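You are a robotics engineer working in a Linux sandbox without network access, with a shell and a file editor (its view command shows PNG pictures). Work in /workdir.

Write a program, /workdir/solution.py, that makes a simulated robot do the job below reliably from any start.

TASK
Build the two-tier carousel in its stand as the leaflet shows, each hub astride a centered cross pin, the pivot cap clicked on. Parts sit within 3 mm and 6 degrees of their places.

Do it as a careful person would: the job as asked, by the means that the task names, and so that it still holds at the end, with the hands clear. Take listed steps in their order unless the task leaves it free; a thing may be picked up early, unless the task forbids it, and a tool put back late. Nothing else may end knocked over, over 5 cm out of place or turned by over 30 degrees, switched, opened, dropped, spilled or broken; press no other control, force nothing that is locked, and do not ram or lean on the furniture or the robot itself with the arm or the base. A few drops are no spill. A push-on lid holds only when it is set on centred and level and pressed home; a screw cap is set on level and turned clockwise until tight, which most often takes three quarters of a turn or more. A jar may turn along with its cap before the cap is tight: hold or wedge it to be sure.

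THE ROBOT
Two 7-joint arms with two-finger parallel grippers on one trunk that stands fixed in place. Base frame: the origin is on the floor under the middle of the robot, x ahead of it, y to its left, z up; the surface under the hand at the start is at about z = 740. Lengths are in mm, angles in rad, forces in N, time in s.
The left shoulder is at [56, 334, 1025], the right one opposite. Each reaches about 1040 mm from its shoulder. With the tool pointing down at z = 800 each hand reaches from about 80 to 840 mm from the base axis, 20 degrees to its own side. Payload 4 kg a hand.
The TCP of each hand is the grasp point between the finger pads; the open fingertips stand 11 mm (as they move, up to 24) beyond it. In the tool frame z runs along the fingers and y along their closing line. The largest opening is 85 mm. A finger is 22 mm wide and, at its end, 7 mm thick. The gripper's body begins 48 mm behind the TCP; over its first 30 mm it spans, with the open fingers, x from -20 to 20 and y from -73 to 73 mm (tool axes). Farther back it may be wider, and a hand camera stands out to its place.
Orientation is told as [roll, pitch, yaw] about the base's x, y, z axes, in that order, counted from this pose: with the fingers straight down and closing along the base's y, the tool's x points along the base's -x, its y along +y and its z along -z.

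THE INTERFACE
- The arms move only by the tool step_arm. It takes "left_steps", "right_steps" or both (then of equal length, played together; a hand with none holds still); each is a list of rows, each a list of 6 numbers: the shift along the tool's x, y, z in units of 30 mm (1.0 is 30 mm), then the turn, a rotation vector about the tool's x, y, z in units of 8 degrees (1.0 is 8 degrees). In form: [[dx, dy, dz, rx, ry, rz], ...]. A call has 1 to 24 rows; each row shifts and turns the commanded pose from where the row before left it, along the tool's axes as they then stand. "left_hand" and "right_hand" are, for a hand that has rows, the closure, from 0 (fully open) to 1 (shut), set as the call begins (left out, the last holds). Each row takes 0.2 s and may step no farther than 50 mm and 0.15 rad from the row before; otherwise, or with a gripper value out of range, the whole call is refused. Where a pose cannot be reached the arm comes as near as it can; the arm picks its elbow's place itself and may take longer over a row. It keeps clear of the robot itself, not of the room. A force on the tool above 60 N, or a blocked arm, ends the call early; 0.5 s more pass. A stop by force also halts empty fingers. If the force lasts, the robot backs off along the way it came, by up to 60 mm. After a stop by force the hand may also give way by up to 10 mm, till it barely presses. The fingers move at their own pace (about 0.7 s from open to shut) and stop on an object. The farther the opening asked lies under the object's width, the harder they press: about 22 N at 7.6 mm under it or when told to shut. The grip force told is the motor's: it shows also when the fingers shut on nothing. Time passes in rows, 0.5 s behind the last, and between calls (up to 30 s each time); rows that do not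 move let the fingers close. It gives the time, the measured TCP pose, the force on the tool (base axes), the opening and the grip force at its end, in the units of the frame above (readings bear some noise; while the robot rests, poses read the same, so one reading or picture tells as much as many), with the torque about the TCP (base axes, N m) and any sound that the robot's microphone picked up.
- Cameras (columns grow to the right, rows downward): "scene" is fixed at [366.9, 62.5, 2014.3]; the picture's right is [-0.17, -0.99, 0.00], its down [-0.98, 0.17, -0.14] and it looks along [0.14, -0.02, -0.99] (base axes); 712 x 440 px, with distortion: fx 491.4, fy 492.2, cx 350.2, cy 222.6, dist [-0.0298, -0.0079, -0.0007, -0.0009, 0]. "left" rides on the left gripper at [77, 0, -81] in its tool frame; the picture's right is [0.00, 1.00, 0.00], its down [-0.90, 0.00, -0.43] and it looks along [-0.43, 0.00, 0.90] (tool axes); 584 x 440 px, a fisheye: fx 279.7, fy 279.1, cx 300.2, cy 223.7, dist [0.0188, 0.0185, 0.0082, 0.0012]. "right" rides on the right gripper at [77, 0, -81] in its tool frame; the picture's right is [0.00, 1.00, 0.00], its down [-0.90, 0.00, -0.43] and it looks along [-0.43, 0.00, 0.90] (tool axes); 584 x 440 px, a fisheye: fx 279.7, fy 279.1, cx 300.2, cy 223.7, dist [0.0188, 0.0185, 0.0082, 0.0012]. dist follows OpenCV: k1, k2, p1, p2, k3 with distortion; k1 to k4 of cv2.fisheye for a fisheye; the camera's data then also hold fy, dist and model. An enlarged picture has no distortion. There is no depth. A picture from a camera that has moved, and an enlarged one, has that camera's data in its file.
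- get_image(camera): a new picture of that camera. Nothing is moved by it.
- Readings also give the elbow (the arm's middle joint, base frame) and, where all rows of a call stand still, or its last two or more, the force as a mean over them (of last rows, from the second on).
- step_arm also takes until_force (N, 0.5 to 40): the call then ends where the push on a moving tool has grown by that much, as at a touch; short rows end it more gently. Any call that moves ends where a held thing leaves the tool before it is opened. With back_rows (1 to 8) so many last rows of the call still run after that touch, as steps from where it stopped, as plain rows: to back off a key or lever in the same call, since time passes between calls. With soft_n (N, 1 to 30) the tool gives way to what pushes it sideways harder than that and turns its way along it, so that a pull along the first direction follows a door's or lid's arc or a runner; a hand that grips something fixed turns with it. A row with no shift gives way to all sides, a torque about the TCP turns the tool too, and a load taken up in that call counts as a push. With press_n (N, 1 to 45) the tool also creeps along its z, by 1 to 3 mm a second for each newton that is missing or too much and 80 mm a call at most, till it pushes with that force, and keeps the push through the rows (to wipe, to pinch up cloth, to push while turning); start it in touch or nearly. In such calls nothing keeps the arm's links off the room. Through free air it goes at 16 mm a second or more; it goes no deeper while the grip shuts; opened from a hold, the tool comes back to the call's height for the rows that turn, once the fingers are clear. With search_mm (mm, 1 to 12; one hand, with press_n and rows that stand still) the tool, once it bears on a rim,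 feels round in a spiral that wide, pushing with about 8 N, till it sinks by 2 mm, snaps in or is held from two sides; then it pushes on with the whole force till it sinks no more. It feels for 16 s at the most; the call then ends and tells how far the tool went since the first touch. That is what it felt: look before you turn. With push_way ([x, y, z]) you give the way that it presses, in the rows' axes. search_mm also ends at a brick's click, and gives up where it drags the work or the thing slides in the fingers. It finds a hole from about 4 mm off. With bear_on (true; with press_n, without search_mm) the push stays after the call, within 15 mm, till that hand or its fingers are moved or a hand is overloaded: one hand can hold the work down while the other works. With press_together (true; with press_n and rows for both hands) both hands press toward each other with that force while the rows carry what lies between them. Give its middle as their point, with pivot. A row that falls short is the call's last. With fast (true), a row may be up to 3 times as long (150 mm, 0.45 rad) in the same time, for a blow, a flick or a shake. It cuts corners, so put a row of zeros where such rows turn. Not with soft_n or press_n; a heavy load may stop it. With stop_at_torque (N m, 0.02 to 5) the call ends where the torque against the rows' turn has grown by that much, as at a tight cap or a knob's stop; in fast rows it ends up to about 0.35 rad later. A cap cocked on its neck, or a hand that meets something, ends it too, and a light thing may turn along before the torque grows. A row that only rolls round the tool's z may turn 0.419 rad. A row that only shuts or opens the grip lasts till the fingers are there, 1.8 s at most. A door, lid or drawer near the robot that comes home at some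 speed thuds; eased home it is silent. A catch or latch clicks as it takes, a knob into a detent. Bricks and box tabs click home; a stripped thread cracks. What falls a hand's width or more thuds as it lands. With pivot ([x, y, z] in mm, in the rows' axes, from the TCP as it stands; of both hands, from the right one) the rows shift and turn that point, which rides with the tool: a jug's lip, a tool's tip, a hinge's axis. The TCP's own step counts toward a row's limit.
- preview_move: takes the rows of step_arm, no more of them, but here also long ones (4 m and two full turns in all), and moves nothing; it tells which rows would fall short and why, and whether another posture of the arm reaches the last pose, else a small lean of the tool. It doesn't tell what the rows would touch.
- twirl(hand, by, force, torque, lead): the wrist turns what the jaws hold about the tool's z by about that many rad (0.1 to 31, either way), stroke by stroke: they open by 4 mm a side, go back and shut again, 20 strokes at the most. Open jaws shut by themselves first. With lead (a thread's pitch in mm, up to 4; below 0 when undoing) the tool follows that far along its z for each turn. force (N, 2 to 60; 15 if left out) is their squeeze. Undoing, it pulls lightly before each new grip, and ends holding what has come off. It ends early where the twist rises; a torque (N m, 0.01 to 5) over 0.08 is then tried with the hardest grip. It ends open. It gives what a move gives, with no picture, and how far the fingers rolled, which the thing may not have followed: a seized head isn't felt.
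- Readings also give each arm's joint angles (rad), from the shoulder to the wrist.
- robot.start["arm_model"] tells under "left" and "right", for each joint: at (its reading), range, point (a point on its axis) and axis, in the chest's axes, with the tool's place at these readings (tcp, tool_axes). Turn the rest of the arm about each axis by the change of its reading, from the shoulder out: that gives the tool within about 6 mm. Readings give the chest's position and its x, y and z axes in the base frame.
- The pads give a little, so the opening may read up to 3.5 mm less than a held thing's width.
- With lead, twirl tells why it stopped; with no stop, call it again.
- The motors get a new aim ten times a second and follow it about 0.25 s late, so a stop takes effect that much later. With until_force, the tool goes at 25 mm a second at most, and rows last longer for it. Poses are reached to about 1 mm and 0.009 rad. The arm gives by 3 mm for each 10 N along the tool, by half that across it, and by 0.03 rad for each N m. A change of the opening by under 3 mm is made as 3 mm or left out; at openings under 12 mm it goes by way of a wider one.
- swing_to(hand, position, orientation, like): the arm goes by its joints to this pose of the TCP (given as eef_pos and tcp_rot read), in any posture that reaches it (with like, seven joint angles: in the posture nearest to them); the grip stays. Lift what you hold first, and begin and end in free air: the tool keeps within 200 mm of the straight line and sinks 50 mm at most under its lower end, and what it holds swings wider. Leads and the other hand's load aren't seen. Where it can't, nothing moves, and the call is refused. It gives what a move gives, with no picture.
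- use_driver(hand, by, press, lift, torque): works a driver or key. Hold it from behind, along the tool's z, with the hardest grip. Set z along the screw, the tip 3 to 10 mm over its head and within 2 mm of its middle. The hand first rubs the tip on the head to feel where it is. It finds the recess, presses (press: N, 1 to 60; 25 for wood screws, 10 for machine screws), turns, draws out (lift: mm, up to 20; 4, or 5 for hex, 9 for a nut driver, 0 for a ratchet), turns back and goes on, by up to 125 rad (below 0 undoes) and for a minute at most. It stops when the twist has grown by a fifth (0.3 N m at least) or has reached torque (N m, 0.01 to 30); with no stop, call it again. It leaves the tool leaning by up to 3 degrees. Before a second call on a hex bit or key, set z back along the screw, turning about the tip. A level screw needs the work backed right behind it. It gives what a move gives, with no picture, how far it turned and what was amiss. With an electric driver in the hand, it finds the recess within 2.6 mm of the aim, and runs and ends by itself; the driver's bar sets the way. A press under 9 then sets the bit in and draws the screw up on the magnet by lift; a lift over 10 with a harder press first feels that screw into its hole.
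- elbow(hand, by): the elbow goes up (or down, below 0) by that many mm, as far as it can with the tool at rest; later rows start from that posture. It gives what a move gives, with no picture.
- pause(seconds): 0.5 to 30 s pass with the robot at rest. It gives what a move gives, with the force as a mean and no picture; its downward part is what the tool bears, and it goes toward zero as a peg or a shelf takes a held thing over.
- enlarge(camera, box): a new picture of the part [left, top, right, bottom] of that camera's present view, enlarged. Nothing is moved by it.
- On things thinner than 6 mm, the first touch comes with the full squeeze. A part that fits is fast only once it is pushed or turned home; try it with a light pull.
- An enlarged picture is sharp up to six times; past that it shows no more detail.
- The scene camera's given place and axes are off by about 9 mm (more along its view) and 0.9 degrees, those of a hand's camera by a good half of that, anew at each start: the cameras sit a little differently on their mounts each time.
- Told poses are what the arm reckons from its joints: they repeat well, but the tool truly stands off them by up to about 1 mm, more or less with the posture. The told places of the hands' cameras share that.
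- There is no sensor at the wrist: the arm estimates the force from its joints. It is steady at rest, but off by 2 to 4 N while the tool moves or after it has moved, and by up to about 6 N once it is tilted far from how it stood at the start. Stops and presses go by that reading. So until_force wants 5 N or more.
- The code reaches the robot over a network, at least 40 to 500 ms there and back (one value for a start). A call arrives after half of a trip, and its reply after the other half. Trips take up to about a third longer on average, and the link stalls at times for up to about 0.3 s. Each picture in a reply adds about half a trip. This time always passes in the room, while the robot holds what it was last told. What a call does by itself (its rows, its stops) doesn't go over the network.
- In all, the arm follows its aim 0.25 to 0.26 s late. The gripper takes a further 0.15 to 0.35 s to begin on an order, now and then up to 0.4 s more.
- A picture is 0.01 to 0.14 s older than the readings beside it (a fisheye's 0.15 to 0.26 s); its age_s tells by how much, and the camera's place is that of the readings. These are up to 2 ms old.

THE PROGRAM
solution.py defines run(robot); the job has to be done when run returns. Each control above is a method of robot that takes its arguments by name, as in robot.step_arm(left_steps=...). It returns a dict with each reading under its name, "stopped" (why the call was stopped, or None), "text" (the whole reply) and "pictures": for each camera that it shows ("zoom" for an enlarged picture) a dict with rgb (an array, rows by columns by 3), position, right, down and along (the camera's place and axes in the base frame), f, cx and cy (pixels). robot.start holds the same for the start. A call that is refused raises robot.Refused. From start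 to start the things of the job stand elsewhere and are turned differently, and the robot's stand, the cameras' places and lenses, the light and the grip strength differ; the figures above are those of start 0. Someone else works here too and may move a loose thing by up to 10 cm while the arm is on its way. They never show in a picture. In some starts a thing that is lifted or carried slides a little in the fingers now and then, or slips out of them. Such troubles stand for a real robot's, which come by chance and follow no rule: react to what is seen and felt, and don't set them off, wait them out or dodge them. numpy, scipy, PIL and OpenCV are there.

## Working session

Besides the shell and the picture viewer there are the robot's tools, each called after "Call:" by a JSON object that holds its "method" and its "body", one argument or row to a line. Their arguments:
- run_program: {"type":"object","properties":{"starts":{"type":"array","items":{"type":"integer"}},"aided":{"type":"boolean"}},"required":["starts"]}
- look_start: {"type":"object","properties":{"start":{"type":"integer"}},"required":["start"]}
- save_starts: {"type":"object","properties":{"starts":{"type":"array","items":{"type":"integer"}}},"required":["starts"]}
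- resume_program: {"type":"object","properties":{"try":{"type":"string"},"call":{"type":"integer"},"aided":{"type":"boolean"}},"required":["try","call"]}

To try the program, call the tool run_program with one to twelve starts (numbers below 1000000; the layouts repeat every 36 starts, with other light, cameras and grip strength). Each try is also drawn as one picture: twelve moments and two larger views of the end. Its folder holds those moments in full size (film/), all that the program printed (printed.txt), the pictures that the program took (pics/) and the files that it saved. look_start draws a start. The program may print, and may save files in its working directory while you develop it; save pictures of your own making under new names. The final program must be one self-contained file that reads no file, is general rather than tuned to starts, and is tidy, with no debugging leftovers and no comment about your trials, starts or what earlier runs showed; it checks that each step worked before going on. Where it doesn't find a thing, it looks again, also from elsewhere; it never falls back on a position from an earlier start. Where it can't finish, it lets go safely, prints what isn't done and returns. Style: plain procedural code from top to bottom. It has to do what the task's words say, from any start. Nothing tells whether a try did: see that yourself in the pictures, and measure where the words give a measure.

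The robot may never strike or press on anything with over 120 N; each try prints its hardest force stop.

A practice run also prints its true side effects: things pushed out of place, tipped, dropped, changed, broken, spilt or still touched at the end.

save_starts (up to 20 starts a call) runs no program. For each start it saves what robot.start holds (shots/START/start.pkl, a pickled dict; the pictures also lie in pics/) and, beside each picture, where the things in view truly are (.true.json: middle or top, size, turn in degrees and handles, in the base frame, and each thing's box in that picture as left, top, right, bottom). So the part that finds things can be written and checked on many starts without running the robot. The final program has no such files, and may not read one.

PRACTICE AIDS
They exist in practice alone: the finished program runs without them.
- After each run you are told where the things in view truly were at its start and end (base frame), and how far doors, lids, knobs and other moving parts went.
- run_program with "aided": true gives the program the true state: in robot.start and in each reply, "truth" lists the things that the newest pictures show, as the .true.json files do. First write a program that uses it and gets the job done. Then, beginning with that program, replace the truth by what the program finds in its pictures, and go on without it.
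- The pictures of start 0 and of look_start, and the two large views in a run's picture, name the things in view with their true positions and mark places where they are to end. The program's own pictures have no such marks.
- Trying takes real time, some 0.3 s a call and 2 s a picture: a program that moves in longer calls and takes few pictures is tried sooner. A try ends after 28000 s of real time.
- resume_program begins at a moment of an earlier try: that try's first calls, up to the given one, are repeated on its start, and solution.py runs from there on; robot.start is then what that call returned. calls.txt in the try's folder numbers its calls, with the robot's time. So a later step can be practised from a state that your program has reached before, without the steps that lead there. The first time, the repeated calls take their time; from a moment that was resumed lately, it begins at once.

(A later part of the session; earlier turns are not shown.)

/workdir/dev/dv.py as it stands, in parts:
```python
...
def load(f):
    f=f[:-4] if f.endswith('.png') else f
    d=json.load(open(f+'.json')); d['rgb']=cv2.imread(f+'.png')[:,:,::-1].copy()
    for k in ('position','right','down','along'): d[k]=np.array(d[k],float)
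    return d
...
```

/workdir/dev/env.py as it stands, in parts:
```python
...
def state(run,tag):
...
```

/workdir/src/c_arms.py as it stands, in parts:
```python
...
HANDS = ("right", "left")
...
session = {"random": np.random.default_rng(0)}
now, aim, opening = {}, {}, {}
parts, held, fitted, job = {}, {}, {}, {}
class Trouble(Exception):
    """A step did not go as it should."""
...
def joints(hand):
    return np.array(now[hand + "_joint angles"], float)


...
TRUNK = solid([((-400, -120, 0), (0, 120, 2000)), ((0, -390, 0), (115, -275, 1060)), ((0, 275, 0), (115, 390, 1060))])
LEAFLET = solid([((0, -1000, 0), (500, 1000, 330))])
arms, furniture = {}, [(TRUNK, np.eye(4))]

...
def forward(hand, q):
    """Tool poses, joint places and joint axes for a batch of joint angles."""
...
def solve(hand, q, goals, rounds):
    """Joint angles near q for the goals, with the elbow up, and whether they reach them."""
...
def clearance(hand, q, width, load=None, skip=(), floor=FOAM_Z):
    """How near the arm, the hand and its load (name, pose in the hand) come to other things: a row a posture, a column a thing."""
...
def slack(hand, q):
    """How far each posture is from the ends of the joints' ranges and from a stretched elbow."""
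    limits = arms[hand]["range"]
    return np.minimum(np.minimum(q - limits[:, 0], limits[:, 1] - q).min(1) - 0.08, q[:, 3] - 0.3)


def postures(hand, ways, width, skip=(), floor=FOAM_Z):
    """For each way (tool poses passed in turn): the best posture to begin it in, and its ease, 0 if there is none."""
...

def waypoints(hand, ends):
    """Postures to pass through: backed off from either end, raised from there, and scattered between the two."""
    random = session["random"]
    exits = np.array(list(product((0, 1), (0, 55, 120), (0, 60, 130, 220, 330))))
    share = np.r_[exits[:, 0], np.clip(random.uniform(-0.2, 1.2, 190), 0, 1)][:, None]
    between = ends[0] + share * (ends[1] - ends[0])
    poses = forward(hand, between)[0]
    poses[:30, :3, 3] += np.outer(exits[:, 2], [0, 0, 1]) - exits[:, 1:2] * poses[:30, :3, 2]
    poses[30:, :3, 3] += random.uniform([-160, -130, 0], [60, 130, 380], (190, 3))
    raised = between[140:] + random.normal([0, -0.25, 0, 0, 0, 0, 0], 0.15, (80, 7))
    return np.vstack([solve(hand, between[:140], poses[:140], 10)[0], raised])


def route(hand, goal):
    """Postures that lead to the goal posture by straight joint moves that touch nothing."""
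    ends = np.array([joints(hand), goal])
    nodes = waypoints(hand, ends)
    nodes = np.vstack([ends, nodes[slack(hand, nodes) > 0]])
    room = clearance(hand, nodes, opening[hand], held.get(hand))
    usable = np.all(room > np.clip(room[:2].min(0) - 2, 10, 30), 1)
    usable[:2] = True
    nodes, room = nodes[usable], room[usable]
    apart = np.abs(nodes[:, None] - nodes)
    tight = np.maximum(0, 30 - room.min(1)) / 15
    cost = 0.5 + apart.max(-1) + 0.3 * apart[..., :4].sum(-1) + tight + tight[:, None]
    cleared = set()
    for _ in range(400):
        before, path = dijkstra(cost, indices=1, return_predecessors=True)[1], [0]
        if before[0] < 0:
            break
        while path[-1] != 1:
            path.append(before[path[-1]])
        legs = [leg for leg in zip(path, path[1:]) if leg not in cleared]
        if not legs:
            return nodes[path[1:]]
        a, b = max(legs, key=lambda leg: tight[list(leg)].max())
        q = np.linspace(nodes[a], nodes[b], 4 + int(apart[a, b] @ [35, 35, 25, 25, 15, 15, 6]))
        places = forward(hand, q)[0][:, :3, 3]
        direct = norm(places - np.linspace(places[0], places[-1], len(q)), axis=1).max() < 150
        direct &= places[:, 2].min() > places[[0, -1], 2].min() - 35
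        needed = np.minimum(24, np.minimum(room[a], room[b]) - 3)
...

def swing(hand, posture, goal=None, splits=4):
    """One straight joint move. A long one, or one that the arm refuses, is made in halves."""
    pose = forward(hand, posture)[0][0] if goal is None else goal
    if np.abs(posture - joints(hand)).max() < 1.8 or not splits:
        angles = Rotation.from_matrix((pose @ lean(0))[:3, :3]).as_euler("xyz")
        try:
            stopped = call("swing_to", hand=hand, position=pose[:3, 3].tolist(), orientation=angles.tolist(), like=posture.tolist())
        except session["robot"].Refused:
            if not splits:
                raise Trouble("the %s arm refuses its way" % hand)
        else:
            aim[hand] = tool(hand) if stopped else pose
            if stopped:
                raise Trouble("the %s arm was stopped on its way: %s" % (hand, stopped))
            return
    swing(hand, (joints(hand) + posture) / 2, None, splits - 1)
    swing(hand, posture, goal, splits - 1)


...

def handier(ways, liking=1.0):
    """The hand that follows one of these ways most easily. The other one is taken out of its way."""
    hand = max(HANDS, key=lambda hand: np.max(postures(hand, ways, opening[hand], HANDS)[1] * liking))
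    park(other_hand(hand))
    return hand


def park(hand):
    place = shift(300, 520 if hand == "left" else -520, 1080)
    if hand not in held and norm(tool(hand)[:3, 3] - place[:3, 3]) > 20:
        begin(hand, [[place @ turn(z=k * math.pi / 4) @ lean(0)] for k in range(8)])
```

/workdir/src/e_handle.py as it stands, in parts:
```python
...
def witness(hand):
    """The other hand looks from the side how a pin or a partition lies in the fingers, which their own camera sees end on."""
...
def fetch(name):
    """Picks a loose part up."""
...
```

```bash
cd /workdir && for r in 1 3 7 11; do echo "== $r"; grep -n -A1 -E "TROUBLE|SLIP" runs/019_start$r/log.txt | cut -c1-150; done
```

```text
== 1
479:TROUBLE in witness there is no free way for the right arm
480-SNAPSHOT trouble1 call 425
--
488:TROUBLE in witness there is no free way for the right arm
489-SNAPSHOT trouble2 call 429
--
518:TROUBLE in witness there is no free way for the right arm
519-SNAPSHOT trouble3 call 451
--
548:TROUBLE in witness there is no free way for the right arm
549-SNAPSHOT trouble4 call 474
--
557:TROUBLE in witness there is no free way for the right arm
558-SNAPSHOT trouble5 call 478
--
586:TROUBLE in witness there is no free way for the right arm
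587-SNAPSHOT trouble6 call 500
--
595:TROUBLE in witness there is no free way for the right arm
596-SNAPSHOT trouble7 call 504
--
603:TROUBLE in witness there is no free way for the right arm
604-SNAPSHOT trouble8 call 507
--
611:TROUBLE in witness there is no free way for the right arm
612-SNAPSHOT trouble9 call 510
--
901:TROUBLE in feed the partition 4 is not seen in the hand
902-SNAPSHOT trouble10 call 741
--
905:  #742 t1176 SLIP in step_arm the partition 4 slipped out of the fingers [423.84  -4.76 908.39] rpy [  0.1    0.52 -29.77] stopped in row 7 (left 
906:TROUBLE in withdraw the partition 4 slipped out of the fingers
907-SNAPSHOT trouble11 call 742
--
919:TROUBLE in fetch neither hand can take the partition 4 to its place
920-SNAPSHOT trouble12 call 753
--
946:TROUBLE in refind no partition is to be found
947-SNAPSHOT trouble13 call 829
--
971:TROUBLE in refind no partition is to be found
972-SNAPSHOT trouble14 call 905
--
1003:TROUBLE in fetch the partition 4 is not where it was
1004-SNAPSHOT trouble15 call 961
--
1024:TROUBLE in fetch the partition 4 is not where it was
1025-SNAPSHOT trouble16 call 990
--
1045:TROUBLE in fetch the partition 4 is not where it was
1046-SNAPSHOT trouble17 call 1017
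--
1066:TROUBLE in fetch the partition 4 is not where it was
1067-SNAPSHOT trouble18 call 1051
--
1074:TROUBLE in fetch neither hand can take the partition 4 to its place
1075-SNAPSHOT trouble19 call 1055
== 3
386:TROUBLE in fetch there is no free way for the left arm
387-SNAPSHOT trouble1 call 345
== 7
407:TROUBLE in witness there is no free way for the right arm
408-SNAPSHOT trouble1 call 364
--
418:TROUBLE in witness there is no free way for the right arm
419-SNAPSHOT trouble2 call 370
--
426:TROUBLE in witness there is no free way for the right arm
427-SNAPSHOT trouble3 call 373
--
434:TROUBLE in witness there is no free way for the right arm
435-SNAPSHOT trouble4 call 376
--
458:TROUBLE in witness there is no free way for the right arm
459-SNAPSHOT trouble5 call 393
--
568:TROUBLE in enter the partition 2 is not seen in the hand
569-SNAPSHOT trouble6 call 482
--
574:TROUBLE in witness there is no free way for the right arm
575-SNAPSHOT trouble7 call 483
--
579:TROUBLE in witness there is no free way for the right arm
580-SNAPSHOT trouble8 call 483
--
584:TROUBLE in witness there is no free way for the right arm
585-SNAPSHOT trouble9 call 483
--
589:TROUBLE in witness there is no free way for the right arm
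590-SNAPSHOT trouble10 call 483
--
594:TROUBLE in witness there is no free way for the right arm
595-SNAPSHOT trouble11 call 483
--
599:TROUBLE in witness there is no free way for the right arm
600-SNAPSHOT trouble12 call 483
--
604:TROUBLE in witness there is no free way for the right arm
605-SNAPSHOT trouble13 call 483
--
609:TROUBLE in witness there is no free way for the right arm
610-SNAPSHOT trouble14 call 483
--
614:TROUBLE in witness there is no free way for the right arm
615-SNAPSHOT trouble15 call 483
--
619:TROUBLE in witness there is no free way for the right arm
620-SNAPSHOT trouble16 call 483
--
624:TROUBLE in witness there is no free way for the right arm
625-SNAPSHOT trouble17 call 483
== 11
569:TROUBLE in feed the partition 3 is not seen in the hand
570-SNAPSHOT trouble1 call 497
--
581:TROUBLE in witness there is no free way for the right arm
582-SNAPSHOT trouble2 call 503
--
688:TROUBLE in enter the partition 4 is not seen in the hand
689-SNAPSHOT trouble3 call 588
--
1136:TROUBLE in enter the partition 6 is not seen in the hand
1137-SNAPSHOT trouble4 call 951
```

View /workdir/start0/pics/000_scene.png

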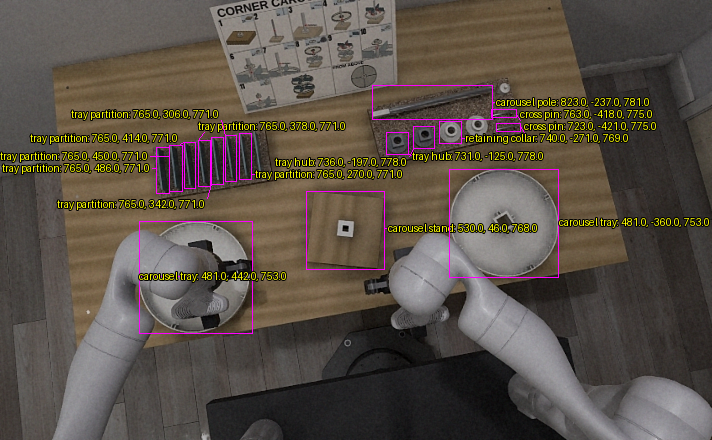

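```bash
cd /workdir && cat > dev/t_route.py <<'EOF'
exec(open('/workdir/dev/env.py').read())
def dbg(hand, goal):
    ends = np.array([joints(hand), goal])
    print("ends", ends, forward(hand, ends)[0][:, :3, 3])
    nodes = waypoints(hand, ends)
    nodes = np.vstack([ends, nodes[slack(hand, nodes) > 0]])
    room = clearance(hand, nodes, opening[hand], held.get(hand))
    usable = np.all(room > np.clip(room[:2].min(0) - 2, 10, 30), 1)
    names = ["floor", "trunk", "leaflet"] + list(parts) + ["other"]
    print(len(nodes), "usable", usable.sum(), {n: tuple(np.round(r)) for n, r in zip(names, room[:2].T) if r.min() < 50})
    print("blocked by", {n: int(c) for n, c in zip(names, (room <= np.clip(room[:2].min(0) - 2, 10, 30)).sum(0)) if c})
    t=time.time()
    try: p = route(hand, goal); print("OK", len(p), time.time()-t)
    except Trouble as e: print(e, time.time()-t)
def travel(hand, goal, posture): dbg(hand, posture); raise StopIteration
for run, tag, f in [("019_start7","trouble1",lambda: witness("left")), ("019_start7","trouble7",lambda: witness("left")), ("019_start1","trouble2",lambda: park("right")),("019_start1","trouble1",lambda: witness("left")), ("019_start3","trouble1",lambda: fetch("partition 1"))]:
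    print("=====", run, tag); state(run, tag)
    if run.endswith("3"): park = lambda h: None
    try: f()
    except StopIteration: pass
EOF
python3 dev/t_route.py
```

```text
===== 019_start7 trouble1
ends [[-0.71 -0.   -0.04  1.75 -0.    1.4  -0.89]
 [ 1.31  0.59 -0.35  1.83  0.97  1.57  0.56]] [[ 300.82 -519.28 1080.26]
 [ 298.62  -13.34  984.09]]
154 usable 71 {'trunk': (np.float64(52.0), np.float64(15.0)), 'other': (np.float64(52.0), np.float64(30.0))}
blocked by {'trunk': 23, 'pole': 9, 'other': 69}
there is no free way for the right arm 2.7321131229400635
===== 019_start7 trouble7
ends [[-0.42 -0.02  0.25  1.76  0.    1.39 -0.9 ]
 [ 1.52  0.68  0.08  1.93  0.76  1.54  0.42]] [[ 302.22 -520.3  1083.15]
 [ 299.43 -118.71  967.57]]
140 usable 54 {'trunk': (np.float64(52.0), np.float64(27.0)), 'other': (np.float64(52.0), np.float64(3.0))}
blocked by {'trunk': 26, 'pole': 12, 'other': 76}
there is no free way for the right arm 1.4954228401184082
===== 019_start1 trouble2
ends [[ 1.22  0.54 -0.36  1.87  0.98  1.55  0.58]
 [-0.64 -0.01  0.03  1.76  0.    1.39 -0.9 ]] [[ 325.16  -41.98  995.89]
 [ 300.   -520.   1080.  ]]
151 usable 78 {'trunk': (np.float64(48.0), np.float64(52.0)), 'other': (np.float64(31.0), np.float64(52.0))}
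blocked by {'trunk': 21, 'pole': 1, 'other': 58}
OK 3 2.398078203201294
===== 019_start1 trouble1
ends [[ 1.22  0.56 -0.35  1.88  0.99  1.53  0.56]
 [ 1.22  0.56 -0.35  1.88  0.99  1.53  0.56]] [[328.56 -42.28 985.48]
 [327.69 -41.46 985.48]]
158 usable 10 {'trunk': (np.float64(51.0), np.float64(50.0)), 'other': (np.float64(32.0), np.float64(33.0))}
blocked by {'trunk': 74, 'pole': 1, 'other': 108}
OK 1 0.2726876735687256
===== 019_start3 trouble1
ends [[ 1.25  0.77  0.07  1.42  0.74  1.16  1.09]
 [ 0.03  0.8   0.24  1.42 -0.49  0.47  0.48]] [[433.94 -91.49 911.33]
 [758.73 386.37 857.54]]
212 usable 172 {'partition 1': (np.float64(52.0), np.float64(46.0)), 'partition 2': (np.float64(52.0), np.float64(46.0)), 'partition 3': (np.float64(52.0), np.float64(46.0)), 'pole': (np.float64(38.0), np.float64(52.0)), 'hub 1': (np.float64(28.0), np.float64(52.0)), 'tray 1': (np.float64(22.0), np.float64(52.0))}
blocked by {'floor': 2, 'trunk': 2, 'socket': 1, 'pole': 25, 'hub 1': 1, 'tray 1': 17, 'other': 2}
there is no free way for the left arm 7.771710634231567
```

```bash
cd /workdir && grep -l -E "left the tool|SLIP" runs/*/log.txt; for f in $(grep -l -E "left the tool|SLIP" runs/*/log.txt); do echo "== $f"; grep -n -B4 -A2 -m1 -E "left the tool|SLIP" $f | sed -E 's/ q\[[^]]*\]//; s/ M\[[^]]*\]//' | cut -c1-330; done
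```

```text
runs/018_start10/log.txt
runs/019_start1/log.txt
runs/019_start9/log.txt
== runs/018_start10/log.txt
307-  #302 pause miss [ 0.06  0.23 -0.55 -0.13 -0.14 -0.03] F [-0.6, 3.2, -1.4]
308-   fit50 tray v[303] s=0.56 d=[ 0.01 -0.21  0.24  0.2  -0.01 -0.01] [490.66 281.84 740.62] rpy [ 0.05 -0.17 90.52] 0.2s
309-  #304 t447 step_ l n1 {'left_hand': 0.388235294117647} p[490.4, 276.7, 767.7] F[-0.7, 2.9, -1.4] w62.1  
310-  #305 t449 step_ l n7 {'until_force': 15} p[490.5, 277.2, 792.7] F[-0.8, 1.3, -5.4] w62.1  
311:  #306 t450 step_ l n4  p[490.9, 277.1, 847.8] F[0.5, 1.2, -2.8] w52.4 stopped in row 4 (left hand): the held thing left the tool; the commanded pose is now the measured one 
312-TROUBLE the tray 1 did not come up freely
313-TROUBLE the tray 1 did not come up freely
== runs/019_start1/log.txt
901-TROUBLE in feed the partition 4 is not seen in the hand
902-SNAPSHOT trouble10 call 741
903->> recover partition 4
904->> withdraw left
905:  #742 t1176 SLIP in step_arm the partition 4 slipped out of the fingers [423.84  -4.76 908.39] rpy [  0.1    0.52 -29.77] stopped in row 7 (left hand): the held thing left the tool; the commanded pose is now the measured one
906-TROUBLE in withdraw the partition 4 slipped out of the fingers
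907-SNAPSHOT trouble11 call 742
== runs/019_start9/log.txt
165-  #167 t276 step_ r n8 {'until_force': 8} p[561.2, -603.9, 792.4] F[-0.1, -0.8, 0.6] w22.1  
166-  #168 pause miss [-0.27 -0.07 -0.25 -0.1   0.13 -0.11] F [-0.1, -0.7, 0.7]
167-   fit18 pin v[169] s=0.63 d=[-0.    0.06 -0.14 -0.02  0.   -0.03] [ 561.4  -619.03  775.41] rpy [89.85  0.    0.09] 0.2s
168-  #170 t279 step_ r n1 {'right_hand': 1.0} p[561.2, -604.0, 792.7] F[-0.1, -0.8, 0.7] w5.9  
169:  #171 t281 SLIP in step_arm the pin 1 slipped out of the fingers [ 560.79 -619.78  799.47] rpy [90.   -0.09  0.24] stopped in row 7 (right hand): the held thing left the tool; the commanded pose is now the measured one
170-TROUBLE in fetch the pin 1 slipped out of the fingers
171-SNAPSHOT trouble1 call 171
```

```bash
cd /workdir && sed -n 868,908p runs/019_start1/log.txt | sed -E 's/ q\[[^]]*\]//; s/ M\[[^]]*\]//' | cut -c1-220; sed -n 169,200p runs/019_start9/log.txt | sed -E 's/ q\[[^]]*\]//; s/ M\[[^]]*\]//' | cut -c1-200; ls runs/019_start9 | grep -v pkl; sed -n 165,175p runs/019_start9/calls.txt
```

```text
>> regrasp left partition 4
  #717 t1144 step_ l n10 {'until_force': 8} p[416.6, -0.1, 910.7] F[2.2, -2.3, 1.0] w20.8  
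  #718 t1145 step_ l n2 {'until_force': 8} p[418.8, -1.7, 905.4] F[1.8, -1.7, -1.5] w20.8  
  #719 pause miss [ 0.29  0.09  0.06  0.23  0.33 -0.05] F [1.8, -1.6, -1.4]
  #720 t1148 step_ l n1 {'left_hand': 1.0} p[418.8, -1.6, 905.4] F[1.8, -1.5, -1.4] w4.8  
>> feed left
  #721 t1149 step_ l n3 {'until_force': 7} p[418.0, -1.2, 910.0] F[1.8, 0.4, -1.0] w4.8  
  #722 pause miss [ 0.69  0.31  0.08  0.02 -0.05 -0.11] F [1.9, 1.1, -0.8]
   fit150 partition INHAND v[723] s=0.42 d=[ 0.    0.07 -0.   -0.   -0.   -0.  ] [-9.78  0.07 31.9 ] rpy [-180.    -28.65    0.01] 0.1s
   fit151 tray v[723] s=0.51 d=[-0.01  0.64  0.15 -0.13  0.04  0.09] [492.34 -43.81 846.77] rpy [  -0.82   -0.03 -119.79] 0.3s
  #724 t1152 step_ l n1 {'left_hand': 0.7529411764705882} p[418.2, -1.6, 909.5] F[1.8, 1.2, -0.6] w20.8  
>> misfit left partition 4
  #725 t1155 step_ l n10 {'until_force': 10} p[397.8, 10.7, 953.8] F[2.3, -0.6, -1.3] w20.8  
  #726 t1156 step_ l n2  p[383.0, -15.7, 953.6] F[2.8, 0.0, 0.0] w20.8  
  #727 pause miss [ 0.11 -0.31 -0.22 -0.    0.11 -0.01] F [2.6, -0.2, -0.3]
  #729 t1159 step_ l n3  p[412.9, 36.8, 953.8] F[1.7, -1.7, -0.3] w20.8  
  #730 pause miss [ 0.32 -0.62  0.01 -0.    0.   -0.01] F [1.1, -1.7, -0.3]
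  #732 t1162 step_ l n2  p[397.7, 10.2, 954.0] F[4.2, -0.5, -1.2] w20.8  
   fit152 tray v[728, 731] s=0.48 d=[ 0.05 -0.6  -0.11  0.47  0.07  0.13] [491.79 -43.56 846.66] rpy [  -0.35    0.04 -119.67] 0.5s
   fit153 partition v[728, 731] s=0.65 d=[ 0.26 -0.11 -4.42 -0.66  0.63 -0.35] [422.89  -4.75 871.45] rpy [ -0.69   0.89 -30.  ] 0.4s
   fit154 partition v[728, 731] s=0.46 d=[ -5.3    1.93 -11.47  -0.98  -0.03  -0.16] [419.34  -0.11 886.71] rpy [ -0.93   0.32 -29.82] 0.2s
RESULT partition 4 4.49 [ 0.17 -0.36 -4.49 -0.73  0.55 -0.33]
>> regrasp left partition 4
  #733 t1165 step_ l n10 {'until_force': 8} p[414.9, 0.7, 909.5] F[3.0, -1.5, 2.0] w20.8  
  #734 t1166 step_ l n2 {'until_force': 8} p[416.9, -0.9, 905.0] F[1.7, -0.1, 1.0] w20.8  
  #735 pause miss [-0.15 -0.11 -1.26 -0.05  0.15 -0.18] F [1.7, -0.1, 0.9]
  #736 t1168 step_ l n1  p[417.6, -1.4, 903.6] F[1.2, -0.3, 0.9] w20.8  
  #737 pause miss [ 0.09  0.13  0.33 -0.05  0.15 -0.18] F [1.2, -0.3, 1.0]
  #738 t1171 step_ l n1 {'left_hand': 1.0} p[417.6, -1.3, 903.8] F[1.1, -0.1, 0.8] w4.8  
>> feed left
  #739 t1172 step_ l n3 {'until_force': 7} p[417.4, -1.6, 907.9] F[2.0, 0.0, -1.5] w4.8  
  #740 pause miss [-0.08  0.23  0.84 -0.   -0.17  0.12] F [1.9, -0.1, -1.5]
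   fit155 partition INHAND v[741] s=0.30 d=[-0.    0.11  0.   -0.    0.   -0.03] [-9.58  0.11 31.63] rpy [179.99 -28.65   0.03] 0.1s
TROUBLE in feed the partition 4 is not seen in the hand
SNAPSHOT trouble10 call 741
>> recover partition 4
>> withdraw left
  #742 t1176 SLIP in step_arm the partition 4 slipped out of the fingers [423.84  -4.76 908.39] rpy [  0.1    0.52 -29.77] stopped in row 7 (left hand): the held thing left the tool; the commanded pose is now the measure
TROUBLE in withdraw the partition 4 slipped out of the fingers
SNAPSHOT trouble11 call 742
>> recover partition 4
  #171 t281 SLIP in step_arm the pin 1 slipped out of the fingers [ 560.79 -619.78  799.47] rpy [90.   -0.09  0.24] stopped in row 7 (right hand): the held thing left the tool; the commanded pose is n
TROUBLE in fetch the pin 1 slipped out of the fingers
SNAPSHOT trouble1 call 171
>> recover pin 1
>> refind pin 1
  #172 t285 swing r n0  p[561.9, -620.0, 1039.7] F[-0.7, -1.2, -0.7] w0.0  
  #173 pause miss [ 0.14  0.12  0.4  -0.23 -0.23 -0.21] F [-0.7, -1.1, -0.6]
  #176 t290 swing r n0  p[664.1, -479.4, 1035.4] F[-2.3, 1.1, -1.6] w0.0  
  #177 pause miss [-0.11 -0.5  -0.82 -0.01  0.06  0.03] F [-2.3, 1.1, -1.6]
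  #187 t300 swing r n0  p[400.1, -479.9, 1040.2] F[-1.5, 0.3, -0.2] w0.0  
  #188 pause miss [ 0.   -0.1  -0.1   0.    0.    0.21] F [-1.6, 0.3, -0.2]
REFOUND pin 1 [ 559.35 -621.81  775.03] rpy [  90.01    0.   -174.39]
>> fetch pin 1
  #191 t307 swing r n0  p[558.4, -606.4, 846.9] F[-2.0, -1.2, 0.1] w0.0  
  #192 t308 step_ r n1 {'right_hand': 0.7411764705882353} p[558.2, -606.6, 847.1] F[-2.0, -1.2, 0.1] w22.1  
  #193 t310 step_ r n2  p[587.7, -603.7, 846.4] F[-1.8, -1.0, 0.7] w22.1  
  #194 pause miss [ 0.37  0.11 -0.27 -0.04 -0.22  0.09] F [-1.5, -1.2, 0.1]
  #196 t313 step_ r n3  p[528.3, -609.9, 846.9] F[-0.5, -2.7, -1.5] w22.1  
  #197 pause miss [ 0.07  0.57  0.27  0.08 -0.16  0.09] F [-0.5, -2.7, -1.7]
  #199 t316 step_ r n2  p[557.9, -607.3, 846.7] F[-0.6, -3.7, -0.3] w22.1  
   fit19 pin v[195, 198] s=0.41 d=[ 0.18  2.    0.24  0.03  0.   -0.64] [ 559.53 -619.81  775.27] rpy [  89.98   -0.   -175.03] 0.3s
  #200 t317 step_ r n5 {'until_force': 7} p[558.6, -604.9, 821.9] F[-1.5, -1.9, 0.1] w22.1  
  #201 pause miss [-0.25  0.35  0.08 -0.08 -0.19  0.04] F [-1.5, -2.0, 0.2]
   fit20 pin v[202] s=0.45 d=[-0.47 -0.08  0.3   0.12  0.01  1.09] [ 559.03 -619.89  775.58] rpy [  89.87    0.   -173.94] 0.6s
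  #203 t322 step_ r n8 {'until_force': 8} p[558.3, -604.6, 792.2] F[-0.9, -2.0, 0.7] w22.1  
  #204 pause miss [ 0.32  0.77  0.29  0.25  0.04 -0.04] F [-1.1, -2.1, 0.7]
   fit21 pin v[205] s=0.36 d=[-0.04  0.01 -0.06 -0.   -0.    0.01] [ 558.99 -619.88  775.52] rpy [  89.87    0.   -173.93] 0.3s
  #206 t325 step_ r n3  p[557.4, -604.6, 847.1] F[-1.0, -1.4, 0.0] w22.1  
TROUBLE in fetch the pin 1 is no longer under the fingers
SNAPSHOT trouble2 call 206
>> recover pin 1
>> refind pin 1
calls.txt
film
film.png
log.txt
pics
printed.txt
solution.py
165 273.0 s pause
166 273.2 s enlarge
167 275.8 s step_arm
168 277.1 s pause
169 277.4 s enlarge
170 279.0 s step_arm
171 281.3 s step_arm
172 285.3 s swing_to
173 286.6 s pause
174 286.8 s enlarge
175 287.4 s enlarge
```

```bash
cd /workdir && cp -r src src_old019 && python3 - <<'EOF'
s=open('src/c_arms.py').read()
a=s.index('def waypoints(hand, ends):'); b=s.index('def swing(hand, posture')
new='''def waypoints(hand, ends):
    """Postures to pass through: backed off from either end, raised from there, and scattered between the two."""
    random = session["random"]
    exits = np.array(list(product((0, 1), (0, 55, 120), (0, 60, 130, 220, 330))))
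    share = np.r_[exits[:, 0], np.clip(random.uniform(-0.2, 1.2, 210), 0, 1)][:, None]
    between = ends[0] + share * (ends[1] - ends[0])
    poses = forward(hand, between)[0]
    poses[:30, :3, 3] += np.outer(exits[:, 2], [0, 0, 1]) - exits[:, 1:2] * poses[:30, :3, 2]
    poses[30:, :3, 3] += random.uniform([-160, -130, -60], [100, 130, 380], (210, 3))
    scattered = between[140:] + random.normal([0, -0.15, 0, 0, 0, 0, 0], [0.2, 0.2, 0.2, 0.2, 0.4, 0.4, 0.4], (100, 7))
    return np.vstack([solve(hand, between[:140], poses[:140], 10)[0], scattered])


def passable(hand, a, b, needed):
    """Whether the straight joint move from a to b keeps near a straight line and leaves the room needed."""
    q = np.linspace(a, b, 4 + int(np.abs(a - b) @ [35, 35, 25, 25, 15, 15, 6]))
    places = forward(hand, q)[0][:, :3, 3]
    return (norm(places - np.linspace(places[0], places[-1], len(q)), axis=1).max() < 150
            and places[:, 2].min() > places[[0, -1], 2].min() - 35
            and all(np.all(clearance(hand, some, opening[hand], held.get(hand)) > needed) for some in (q[2::5], q)))


def route(hand, goal):
    """Postures that lead to the goal posture by straight joint moves that touch nothing, or None."""
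    ends = np.array([joints(hand), goal])
    nodes = waypoints(hand, ends)
    nodes = np.vstack([ends, *trail[hand], nodes[slack(hand, nodes) > 0]])
    room = clearance(hand, nodes, opening[hand], held.get(hand))
    usable = np.all(room > np.clip(room[:2].min(0) - 2, 10, 28), 1)
    usable[:2] = True
    nodes, room = nodes[usable], room[usable]
    apart = np.abs(nodes[:, None] - nodes)
    length = apart.max(-1) + 0.3 * apart[..., :4].sum(-1)
    tight = np.maximum(0, 30 - room.min(1)) / 15
    cleared, blocked = np.zeros((2, *length.shape), bool)
    for _ in range(300):
        risk = (0.03 * blocked.sum(0)[:, None] * apart[..., :6].max(-1) ** 2 + tight[:, None]) * ~cleared
        before, path = dijkstra((0.5 + length + risk + risk.T) * ~blocked, indices=1, return_predecessors=True)[1], [0]
        if before[0] < 0:
            break
        while path[-1] != 1:
            path.append(before[path[-1]])
        legs = [leg for leg in zip(path, path[1:]) if not cleared[leg]]
        if not legs:
            return nodes[path]
        a, b = max(legs, key=lambda leg: risk[leg] + risk[leg[::-1]])
        verdict = cleared if passable(hand, nodes[a], nodes[b], np.minimum(24, np.minimum(room[a], room[b]) - 3)) else blocked
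        verdict[a, b] = verdict[b, a] = True
    return None


'''
s=s[:a]+new+s[b:]
a=s.index('def travel(hand, goal, posture):'); b=s.index('def handier(')
new='''def travel(hand, goal, posture):
    """Swings the arm to a tool pose, round whatever is in the way. Tells whether it found a way."""
    path = route(hand, posture)
    if path is not None:
        trail[hand] = path[:-1]
        for node in path[1:-1]:
            swing(hand, node)
        swing(hand, posture, goal)
    return path is not None


def begin(hand, ways, liking=1.0):
    """Takes the tool to the start of the easiest of these ways that it can get to, and returns that way's number."""
    q, ease = postures(hand, ways, opening[hand])
    ease *= liking
    if ease.max() <= 0:
        raise Trouble("a place is out of the %s arm's reach" % hand)
    for _ in range(6):
        best = np.argmax(ease)
        if travel(hand, ways[best][0], q[best]):
            return best
        ease[np.abs(q - q[best]).max(1) < 0.6] /= 3
    raise Trouble("there is no free way for the %s arm" % hand)


'''
s=s[:a]+new+s[b:]
s=s.replace('arms, furniture = {}, [(TRUNK, np.eye(4))]','arms, furniture, trail = {}, [(TRUNK, np.eye(4))], {hand: [] for hand in HANDS}')
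open('src/c_arms.py','w').write(s)
EOF
cat > dev/t_route.py <<'EOF'
exec(open('/workdir/dev/env.py').read())
_pass=passable; cnt=[0]
def passable(*a): cnt[0]+=1; return _pass(*a)
def travel(hand, goal, posture):
    for k in range(6):
        t=time.time(); cnt[0]=0; p=route(hand, posture); print(None if p is None else (len(p), round(np.abs(np.diff(p,axis=0)).max(1).sum(),1)), cnt[0], round(time.time()-t,1), end=" | ")
    print(); raise StopIteration
for run, tag, f in [("019_start7","trouble1",lambda: witness("left")), ("019_start7","trouble7",lambda: witness("left")), ("019_start1","trouble2",lambda: park("right")), ("019_start3","trouble1",lambda: fetch("partition 1"))]:
    print("=====", run, tag); state(run, tag)
    if run.endswith("3"): park = lambda h: None
    try: f()
    except StopIteration: pass
EOF
python3 dev/t_route.py
```

```text
===== 019_start7 trouble1
None 147 3.0 | (4, np.float64(2.4)) 20 0.9 | (6, np.float64(3.6)) 129 3.5 | None 242 4.8 | (4, np.float64(2.3)) 16 0.8 | None 183 4.2 | 
===== 019_start7 trouble7
None 119 3.3 | None 57 2.1 | None 49 1.4 | None 54 1.5 | None 267 9.8 | None 161 4.4 | 
===== 019_start1 trouble2
(5, np.float64(2.4)) 96 3.0 | (4, np.float64(1.9)) 22 0.9 | None 218 6.0 | (4, np.float64(3.9)) 74 2.1 | (5, np.float64(2.4)) 90 2.7 | (4, np.float64(2.9)) 68 2.2 | 
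===== 019_start3 trouble1
(5, np.float64(1.5)) 134 4.1 | (4, np.float64(1.6)) 68 2.7 | (5, np.float64(1.6)) 119 5.4 | (5, np.float64(1.6)) 191 7.8 | (4, np.float64(1.9)) 161 4.9 | (4, np.float64(1.6)) 115 2.9 | 
```

```bash
cd /workdir && python3 - <<'EOF'
s=open('src/c_arms.py').read()
s=s.replace('arms, furniture, trail = {}, [(TRUNK, np.eye(4))], {hand: [] for hand in HANDS}','arms, furniture = {}, [(TRUNK, np.eye(4))]')
s=s.replace('np.vstack([ends, *trail[hand], nodes[slack(hand, nodes) > 0]])','np.vstack([ends, nodes[slack(hand, nodes) > 0]])')
a=s.index('def travel(hand, goal, posture):'); b=s.index('def handier(')
new='''def begin(hand, ways, liking=1.0, **surroundings):
    """Swings the arm, round whatever is in between, to the start of the easiest of these ways. Returns that way's number."""
    q, ease = postures(hand, ways, opening[hand], **surroundings)
    ease *= liking
    if ease.max() <= 0:
        raise Trouble("a place is out of the %s arm's reach" % hand)
    for _ in range(8):
        best = np.argmax(ease)
        session["path"] = route(hand, q[best])
        if len(session["path"]):
            for node in session["path"][1:-1]:
                swing(hand, node)
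            swing(hand, q[best], ways[best][0])
            return best
        ease[np.abs(q - q[best]).max(1) < 0.6] /= 2
    raise Trouble("there is no free way for the %s arm" % hand)


'''
s=s[:a]+new+s[b:]
s=s.replace('''"""Postures that lead to the goal posture by straight joint moves that touch nothing, or None."""''','''"""Postures that lead from the present one to the goal by straight joint moves that touch nothing; none if no way is found."""''')
s=s.replace('''        verdict[a, b] = verdict[b, a] = True
    return None''','''        verdict[a, b] = verdict[b, a] = True
    return []''')
open('src/c_arms.py','w').write(s)
EOF
grep -h -B3 "RESULT partition" runs/019_start*/log.txt | grep -c RESULT; for r in 1 3 6 7 10 11; do echo "== $r"; grep -B3 "RESULT partition" runs/019_start$r/log.txt | grep -E "RESULT|partition v" | sed -E 's/ v\[[^]]*\]//; s/ d=.*//' | tr '\n' ' ' | sed 's/   */ /g; s/\] /]\n/g'; done
```

```text
25
== 1
 fit109 partition s=0.61 fit110 partition s=0.39 RESULT partition 1 0.59 [ 0.59 0.11 -0.31 -0.09 -0.16 0.05]
fit121 partition s=0.55 fit122 partition s=0.53 RESULT partition 2 0.51 [-0.3 0.16 0.51 -0.09 0.06 -0.33]
fit136 partition s=0.56 fit137 partition s=0.44 RESULT partition 3 0.69 [ 0.58 0.21 0.69 -0.45 0.21 0.04]
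fit148 partition s=0.53 fit149 partition s=0.43 RESULT partition 4 3.82 [ 0.81 -0.49 -3.82 -0.82 0.78 -0.14]
fit153 partition s=0.65 fit154 partition s=0.46 RESULT partition 4 4.49 [ 0.17 -0.36 -4.49 -0.73 0.55 -0.33]
== 3
 fit73 partition s=0.53 fit74 partition s=0.50 RESULT partition 1 0.62 [ 0.14 -0.56 0.62 0.56 0.15 0.02]
fit85 partition s=0.55 fit86 partition s=0.54 RESULT partition 2 0.4 [-0.4 -0.13 -0.16 -0.05 -0.11 -0.03]
fit100 partition s=0.59 fit101 partition s=0.54 RESULT partition 3 0.22 [-0.22 0.06 0.12 0. 0.19 -0.07]
fit112 partition s=0.44 fit113 partition s=0.39 RESULT partition 4 0.73 [ 0.22 -0.27 0.73 0.21 0.04 0.14]
fit180 partition s=0.61 fit181 partition s=0.36 RESULT partition 5 0.38 [ 0.38 -0.21 0.06 -0.15 0.07 -0.03]
fit195 partition s=0.48 fit196 partition s=0.51 RESULT partition 6 3.42 [-1.03 0.15 3.42 -0.24 0.19 0.13]
fit200 partition s=0.50 fit201 partition s=0.41 RESULT partition 6 2.01 [-1.18 0.2 2.01 -0.21 0.43 0.11]
fit212 partition s=0.62 fit213 partition s=0.49 RESULT partition 7 1.58 [ 0.42 0.27 1.58 -0.51 0.19 0.07]
fit224 partition s=0.62 fit225 partition s=0.45 RESULT partition 8 0.58 [-0.58 -0.16 -0.1 -0.06 -0.03 0.06]
== 6
 fit116 partition s=0.61 fit117 partition s=0.33 RESULT partition 1 2.93 [ 0.07 0.25 -2.93 0.08 -0.89 0.05]
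== 7
 fit82 partition s=0.51 fit83 partition s=0.49 RESULT partition 1 0.4 [ 0.4 0.4 -0.03 -0.22 -0.43 0.07]
== 10
 fit73 partition s=0.45 fit74 partition s=0.42 RESULT partition 1 0.87 [-0.62 0.03 0.87 0.17 -0.01 0.27]
== 11
 fit77 partition s=0.53 fit78 partition s=0.37 RESULT partition 1 1.7 [ 1.07 0.13 -1.7 1.04 0.02 -0.09]
fit89 partition s=0.55 fit90 partition s=0.47 RESULT partition 2 0.85 [-0.64 -0.13 -0.85 -0.12 -0.36 0.04]
fit110 partition s=0.51 fit111 partition s=0.43 RESULT partition 3 1.53 [ 1.53 -0.03 -0.38 0.25 0.17 -0.02]
fit126 partition s=0.53 fit127 partition s=0.45 RESULT partition 4 0.52 [-0.52 0. 0.32 -0.05 -0.14 0.22]
fit194 partition s=0.58 fit195 partition s=0.49 RESULT partition 5 0.36 [-0.15 0.06 0.36 -0.07 -0.07 0.17]
fit216 partition s=0.54 fit217 partition s=0.38 RESULT partition 6 1.47 [-0.77 -0.26 1.47 0.36 0.01 -0.18]
fit228 partition s=0.56 fit229 partition s=0.36 RESULT partition 7 0.75 [-0.75 -0.01 0.55 0.18 -0.74 0.23]
fit240 partition s=0.48 fit241 partition s=0.40 RESULT partition 8 0.44 [-0.44 -0.18 0.1 0.47 -0.25 -0.28]
```

```bash
cd /workdir && ls shots/0 shots/0/* | head -20; python3 - <<'EOF'
import json,glob
for n in range(20):
    f=glob.glob(f'/workdir/shots/{n}/**/*scene.true.json',recursive=True)[0]; t=json.load(open(f))
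    if n==0: print(json.dumps(t)[:1200])
    things=t if isinstance(t,list) else t['things']
    out=[]
    seen={}
    for x in things:
        k=x['name']; seen[k]=seen.get(k,0)+1
        if 'partition' in k and seen[k] not in (1,7): continue
        p=x.get('middle') or x.get('top')
        out.append(f"{k.split()[-1][:4]} {p[0]:.0f},{p[1]:.0f},{x.get('turn',x.get('turn_deg',0))}")
    print(n,' | '.join(out))
EOF
```

```text
shots/0/start.pkl

shots/0:
pics
start.pkl

shots/0/pics:
000_left.json
000_left.png
000_left.true.json
000_right.json
000_right.png
000_right.true.json
000_scene.json
000_scene.png
000_scene.true.json
{"time_s": 0.0, "things": [{"name": "carousel stand", "centre": [530.0, 46.0, 768.0], "size": [180.0, 180.0, 56.0], "yaw": 164.0, "tilt": 0, "foot_top_z": [740.0, 796.0], "box": [306, 191, 384, 269]}, {"name": "carousel pole", "centre": [823.0, -237.0, 781.0], "size": [19.0, 19.0, 323.0], "yaw": 3.0, "tilt": 90, "foot_top_z": [772.0, 791.0], "box": [372, 85, 492, 119]}, {"name": "cross pin", "centre": [723.0, -421.0, 775.0], "size": [66.0, 6.0, 6.0], "yaw": -87.0, "tilt": 0, "foot_top_z": [772.0, 778.0], "box": [496, 123, 520, 131]}, {"name": "tray hub", "centre": [731.0, -125.0, 778.0], "size": [56.0, 56.0, 36.0], "yaw": -87.0, "tilt": 0, "foot_top_z": [760.0, 796.0], "box": [386, 132, 408, 154]}, {"name": "carousel tray", "centre": [481.0, 442.0, 753.0], "size": [280.0, 280.0, 26.0], "yaw": -121.0, "tilt": 0, "foot_top_z": [740.0, 766.0], "box": [139, 221, 252, 333]}, {"name": "tray partition", "centre": [765.0, 486.0, 771.0], "size": [113.0, 5.0, 50.0], "yaw": 0.0, "tilt": 0, "foot_top_z": [746.0, 796.0], "box": [156, 147, 169, 193]}, {"name": "tray partition", "centre": [765.0, 450.0, 771.0], "size": [113.0, 5.0, 50.0], "yaw": 0.0, "tilt": 0,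 "foot_top_z": [746.0, 796.0], "box"Traceback (most recent call last):
  File "<stdin>", line 12, in <module>
TypeError: 'NoneType' object is not subscriptable
```

```bash
cd /workdir && for r in 019_start4 019_start10; do sed -n '/survey took/,/SNAPSHOT survey/p' runs/$r/log.txt | cut -c1-100; done; python3 - <<'EOF'
import pickle,numpy as np
for n in range(20):
    s=pickle.load(open(f'/workdir/shots/{n}/start.pkl','rb')); print(n, s['chest position'], np.round(s['chest axes'],3).tolist(), s['left_eef_pos'], s['right_eef_pos'])
print(s['arm_model']['right']['range'])
EOF
```

```text
survey took 202 mount {'right': array([-3.7 , -4.3 ,  4.26, -0.88, -0.26,  0.37]), 'left': array([ 1
    tray 1 [494.12 319.22 738.43] rpy [   0.02    0.08 -173.84]
    tray 2 [ 493.13 -419.44  738.85] rpy [  0.07   0.05 159.72]
    socket [504.93 -86.29 795.86] rpy [   0.01    0.01 -168.17]
    pole [ 821.88 -222.96  780.95] rpy [89.99  0.03  2.71]
    partition 1 [766.04 385.41 771.05] rpy [-0.02 -0.02 -0.33]
    partition 2 [764.49 349.56 770.67] rpy [-0.    0.03 -0.11]
    partition 3 [764.1  313.61 770.82] rpy [-0.01  0.02 -0.04]
    partition 4 [765.09 277.63 771.02] rpy [-0.   -0.   -0.11]
    partition 5 [764.85 241.61 770.8 ] rpy [-0.    0.   -0.03]
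    partition 6 [764.69 205.64 770.68] rpy [ 0.    0.   -0.11]
    partition 7 [764.56 169.65 770.86] rpy [-0.01 -0.   -0.09]
    partition 8 [765.2  133.93 770.99] rpy [-0.01 -0.01 -0.09]
    hub 1 [ 737.02 -227.35  759.85] rpy [0.04 0.01 3.04]
    hub 2 [ 740.45 -300.26  759.96] rpy [-0.04  0.01  3.08]
    collar 1 [ 743.85 -374.12  760.31] rpy [-0.01  0.   11.46]
    collar 2 [ 747.26 -447.06  760.26] rpy [ -0.01   0.01 148.97]
    pin 1 [ 725.76 -523.26  775.09] rpy [89.94 -0.    2.75]
    pin 2 [ 765.88 -523.11  774.99] rpy [  89.99   -0.   -177.37]
    cap [ 831.87 -540.29  760.  ] rpy [  0.     0.01 148.97]
SNAPSHOT survey call 96
survey took 197 mount {'right': array([ 5.24,  2.41, -6.45, -0.31,  0.41,  0.03]), 'left': array([ 3
    tray 1 [490.24 281.96 738.37] rpy [  -0.12   -0.18 -179.51]
    tray 2 [ 493.31 -465.64  738.25] rpy [ -0.02  -0.06 157.95]
    socket [508.58 -74.74 795.91] rpy [-0.01 -0.01 67.58]
    pole [ 824.57 -195.08  781.53] rpy [89.97  0.02  0.16]
    partition 1 [784.37 382.27 771.04] rpy [  0.02   0.04 174.72]
    partition 2 [780.43 346.75 770.83] rpy [  0.    -0.01 174.81]
    partition 3 [777.55 310.89 770.92] rpy [  0.    -0.   174.76]
    partition 4 [774.43 274.94 770.85] rpy [ -0.     0.01 174.77]
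    partition 5 [770.16 239.34 770.79] rpy [  0.    -0.   174.83]
    partition 6 [767.76 203.42 770.82] rpy [ -0.01   0.   174.78]
    partition 7 [763.95 167.59 770.86] rpy [  0.    -0.01 174.76]
    partition 8 [761.72 131.83 770.91] rpy [ -0.    -0.   174.76]
    hub 1 [ 739.9  -195.01  759.68] rpy [0.03 0.02 0.24]
    hub 2 [ 739.91 -268.07  760.02] rpy [-0.04  0.02  0.3 ]
    collar 1 [ 740.   -341.86  760.19] rpy [  0.03  -0.01 137.51]
    collar 2 [ 740.09 -414.8   760.2 ] rpy [  0.01  -0.03 126.05]
    pin 1 [ 715.23 -489.88  775.11] rpy [  90.05    0.   -179.89]
    pin 2 [ 755.24 -489.53  774.97] rpy [90.01  0.    0.22]
    cap [ 820.26 -511.47  759.97] rpy [  0.01   0.   137.51]
SNAPSHOT survey call 96
0 [-0.1, -0.0, 1024.7] [[1.0, 0.0, 0.0], [0.0, 1.0, 0.0], [0.0, 0.0, 1.0]] [449.0, 306.8, 1050.9] [374.1, -38.7, 1072.3]
1 [-0.1, -0.2, 1024.8] [[1.0, 0.0, 0.0], [0.0, 1.0, 0.0], [0.0, 0.0, 1.0]] [306.8, 575.9, 1055.9] [422.2, -182.8, 1082.4]
2 [-0.0, 0.0, 1024.8] [[1.0, 0.0, 0.0], [0.0, 1.0, 0.0], [0.0, 0.0, 1.0]] [504.6, 201.1, 1018.0] [420.4, -186.9, 1091.4]
3 [-0.1, -0.0, 1024.8] [[1.0, 0.0, 0.0], [0.0, 1.0, 0.0], [0.0, 0.0, 1.0]] [468.0, 276.4, 1019.7] [446.1, -112.7, 1037.5]
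4 [-0.2, 0.0, 1024.8] [[1.0, 0.0, 0.0], [0.0, 1.0, 0.0], [0.0, 0.0, 1.0]] [410.9, 205.6, 1082.0] [506.5, -197.1, 1000.5]
5 [-0.1, 0.0, 1024.8] [[1.0, 0.0, 0.0], [0.0, 1.0, 0.0], [0.0, 0.0, 1.0]] [456.5, 294.1, 1065.2] [373.4, -44.5, 1083.0]
6 [-0.0, -0.2, 1024.8] [[1.0, 0.0, 0.0], [0.0, 1.0, 0.0], [0.0, 0.0, 1.0]] [261.1, 615.1, 1054.8] [525.3, -137.4, 1014.4]
7 [-0.0, -0.1, 1025.0] [[1.0, 0.0, 0.0], [0.0, 1.0, 0.0], [0.0, 0.0, 1.0]] [446.2, 606.3, 1074.5] [466.5, -279.1, 1091.2]
8 [0.2, -0.0, 1024.9] [[1.0, 0.0, 0.0], [0.0, 1.0, 0.0], [0.0, 0.0, 1.0]] [523.6, 146.1, 1006.1] [454.8, -297.4, 1047.1]
9 [0.1, -0.2, 1024.7] [[1.0, 0.0, 0.0], [0.0, 1.0, 0.0], [0.0, 0.0, 1.0]] [449.1, 98.3, 1047.0] [463.0, -285.9, 1037.0]
10 [-0.1, -0.0, 1024.9] [[1.0, 0.0, 0.0], [0.0, 1.0, 0.0], [0.0, 0.0, 1.0]] [395.4, 662.4, 1029.7] [510.0, -189.1, 1010.7]
11 [0.0, -0.1, 1024.8] [[1.0, 0.0, 0.0], [0.0, 1.0, 0.0], [0.0, 0.0, 1.0]] [482.4, 250.0, 1018.8] [332.3, -546.1, 1067.8]
12 [0.0, -0.0, 1024.8] [[1.0, 0.0, 0.0], [0.0, 1.0, 0.0], [0.0, 0.0, 1.0]] [445.6, 310.7, 1060.9] [464.3, -576.1, 1037.1]
13 [0.1, -0.2, 1024.6] [[1.0, 0.0, 0.0], [0.0, 1.0, 0.0], [0.0, 0.0, 1.0]] [474.6, 264.4, 1073.8] [530.1, -118.9, 1006.0]
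14 [-0.0, 0.1, 1024.7] [[1.0, 0.0, 0.0], [0.0, 1.0, 0.0], [0.0, 0.0, 1.0]] [461.2, 414.9, 1094.8] [376.4, -13.6, 1092.5]
15 [0.1, 0.1, 1024.7] [[1.0, 0.0, 0.0], [0.0, 1.0, 0.0], [0.0, 0.0, 1.0]] [521.6, 347.0, 996.5] [453.3, -77.9, 1037.4]
16 [0.0, 0.0, 1024.8] [[1.0, 0.0, 0.0], [0.0, 1.0, 0.0], [0.0, 0.0, 1.0]] [490.9, 389.7, 1022.0] [372.4, -49.4, 1095.1]
17 [-0.1, 0.0, 1024.8] [[1.0, 0.0, 0.0], [0.0, 1.0, 0.0], [0.0, 0.0, 1.0]] [476.7, 261.3, 1092.5] [418.0, -190.8, 1084.3]
18 [-0.1, -0.1, 1024.7] [[1.0, 0.0, 0.0], [0.0, 1.0, 0.0], [0.0, 0.0, 1.0]] [439.8, 613.6, 1052.1] [467.7, -277.2, 1059.4]
19 [0.0, 0.2, 1024.8] [[1.0, 0.0, 0.0], [0.0, 1.0, 0.0], [0.0, 0.0, 1.0]] [478.4, 406.3, 1022.2] [374.1, -41.1, 1082.8]
[[-3.05433, 3.05433], [-2.19911, 2.19911], [-3.05433, 3.05433], [0.03491, 2.53073], [-3.05433, 3.05433], [-2.04204, 2.04204], [-3.05433, 3.05433]]
```

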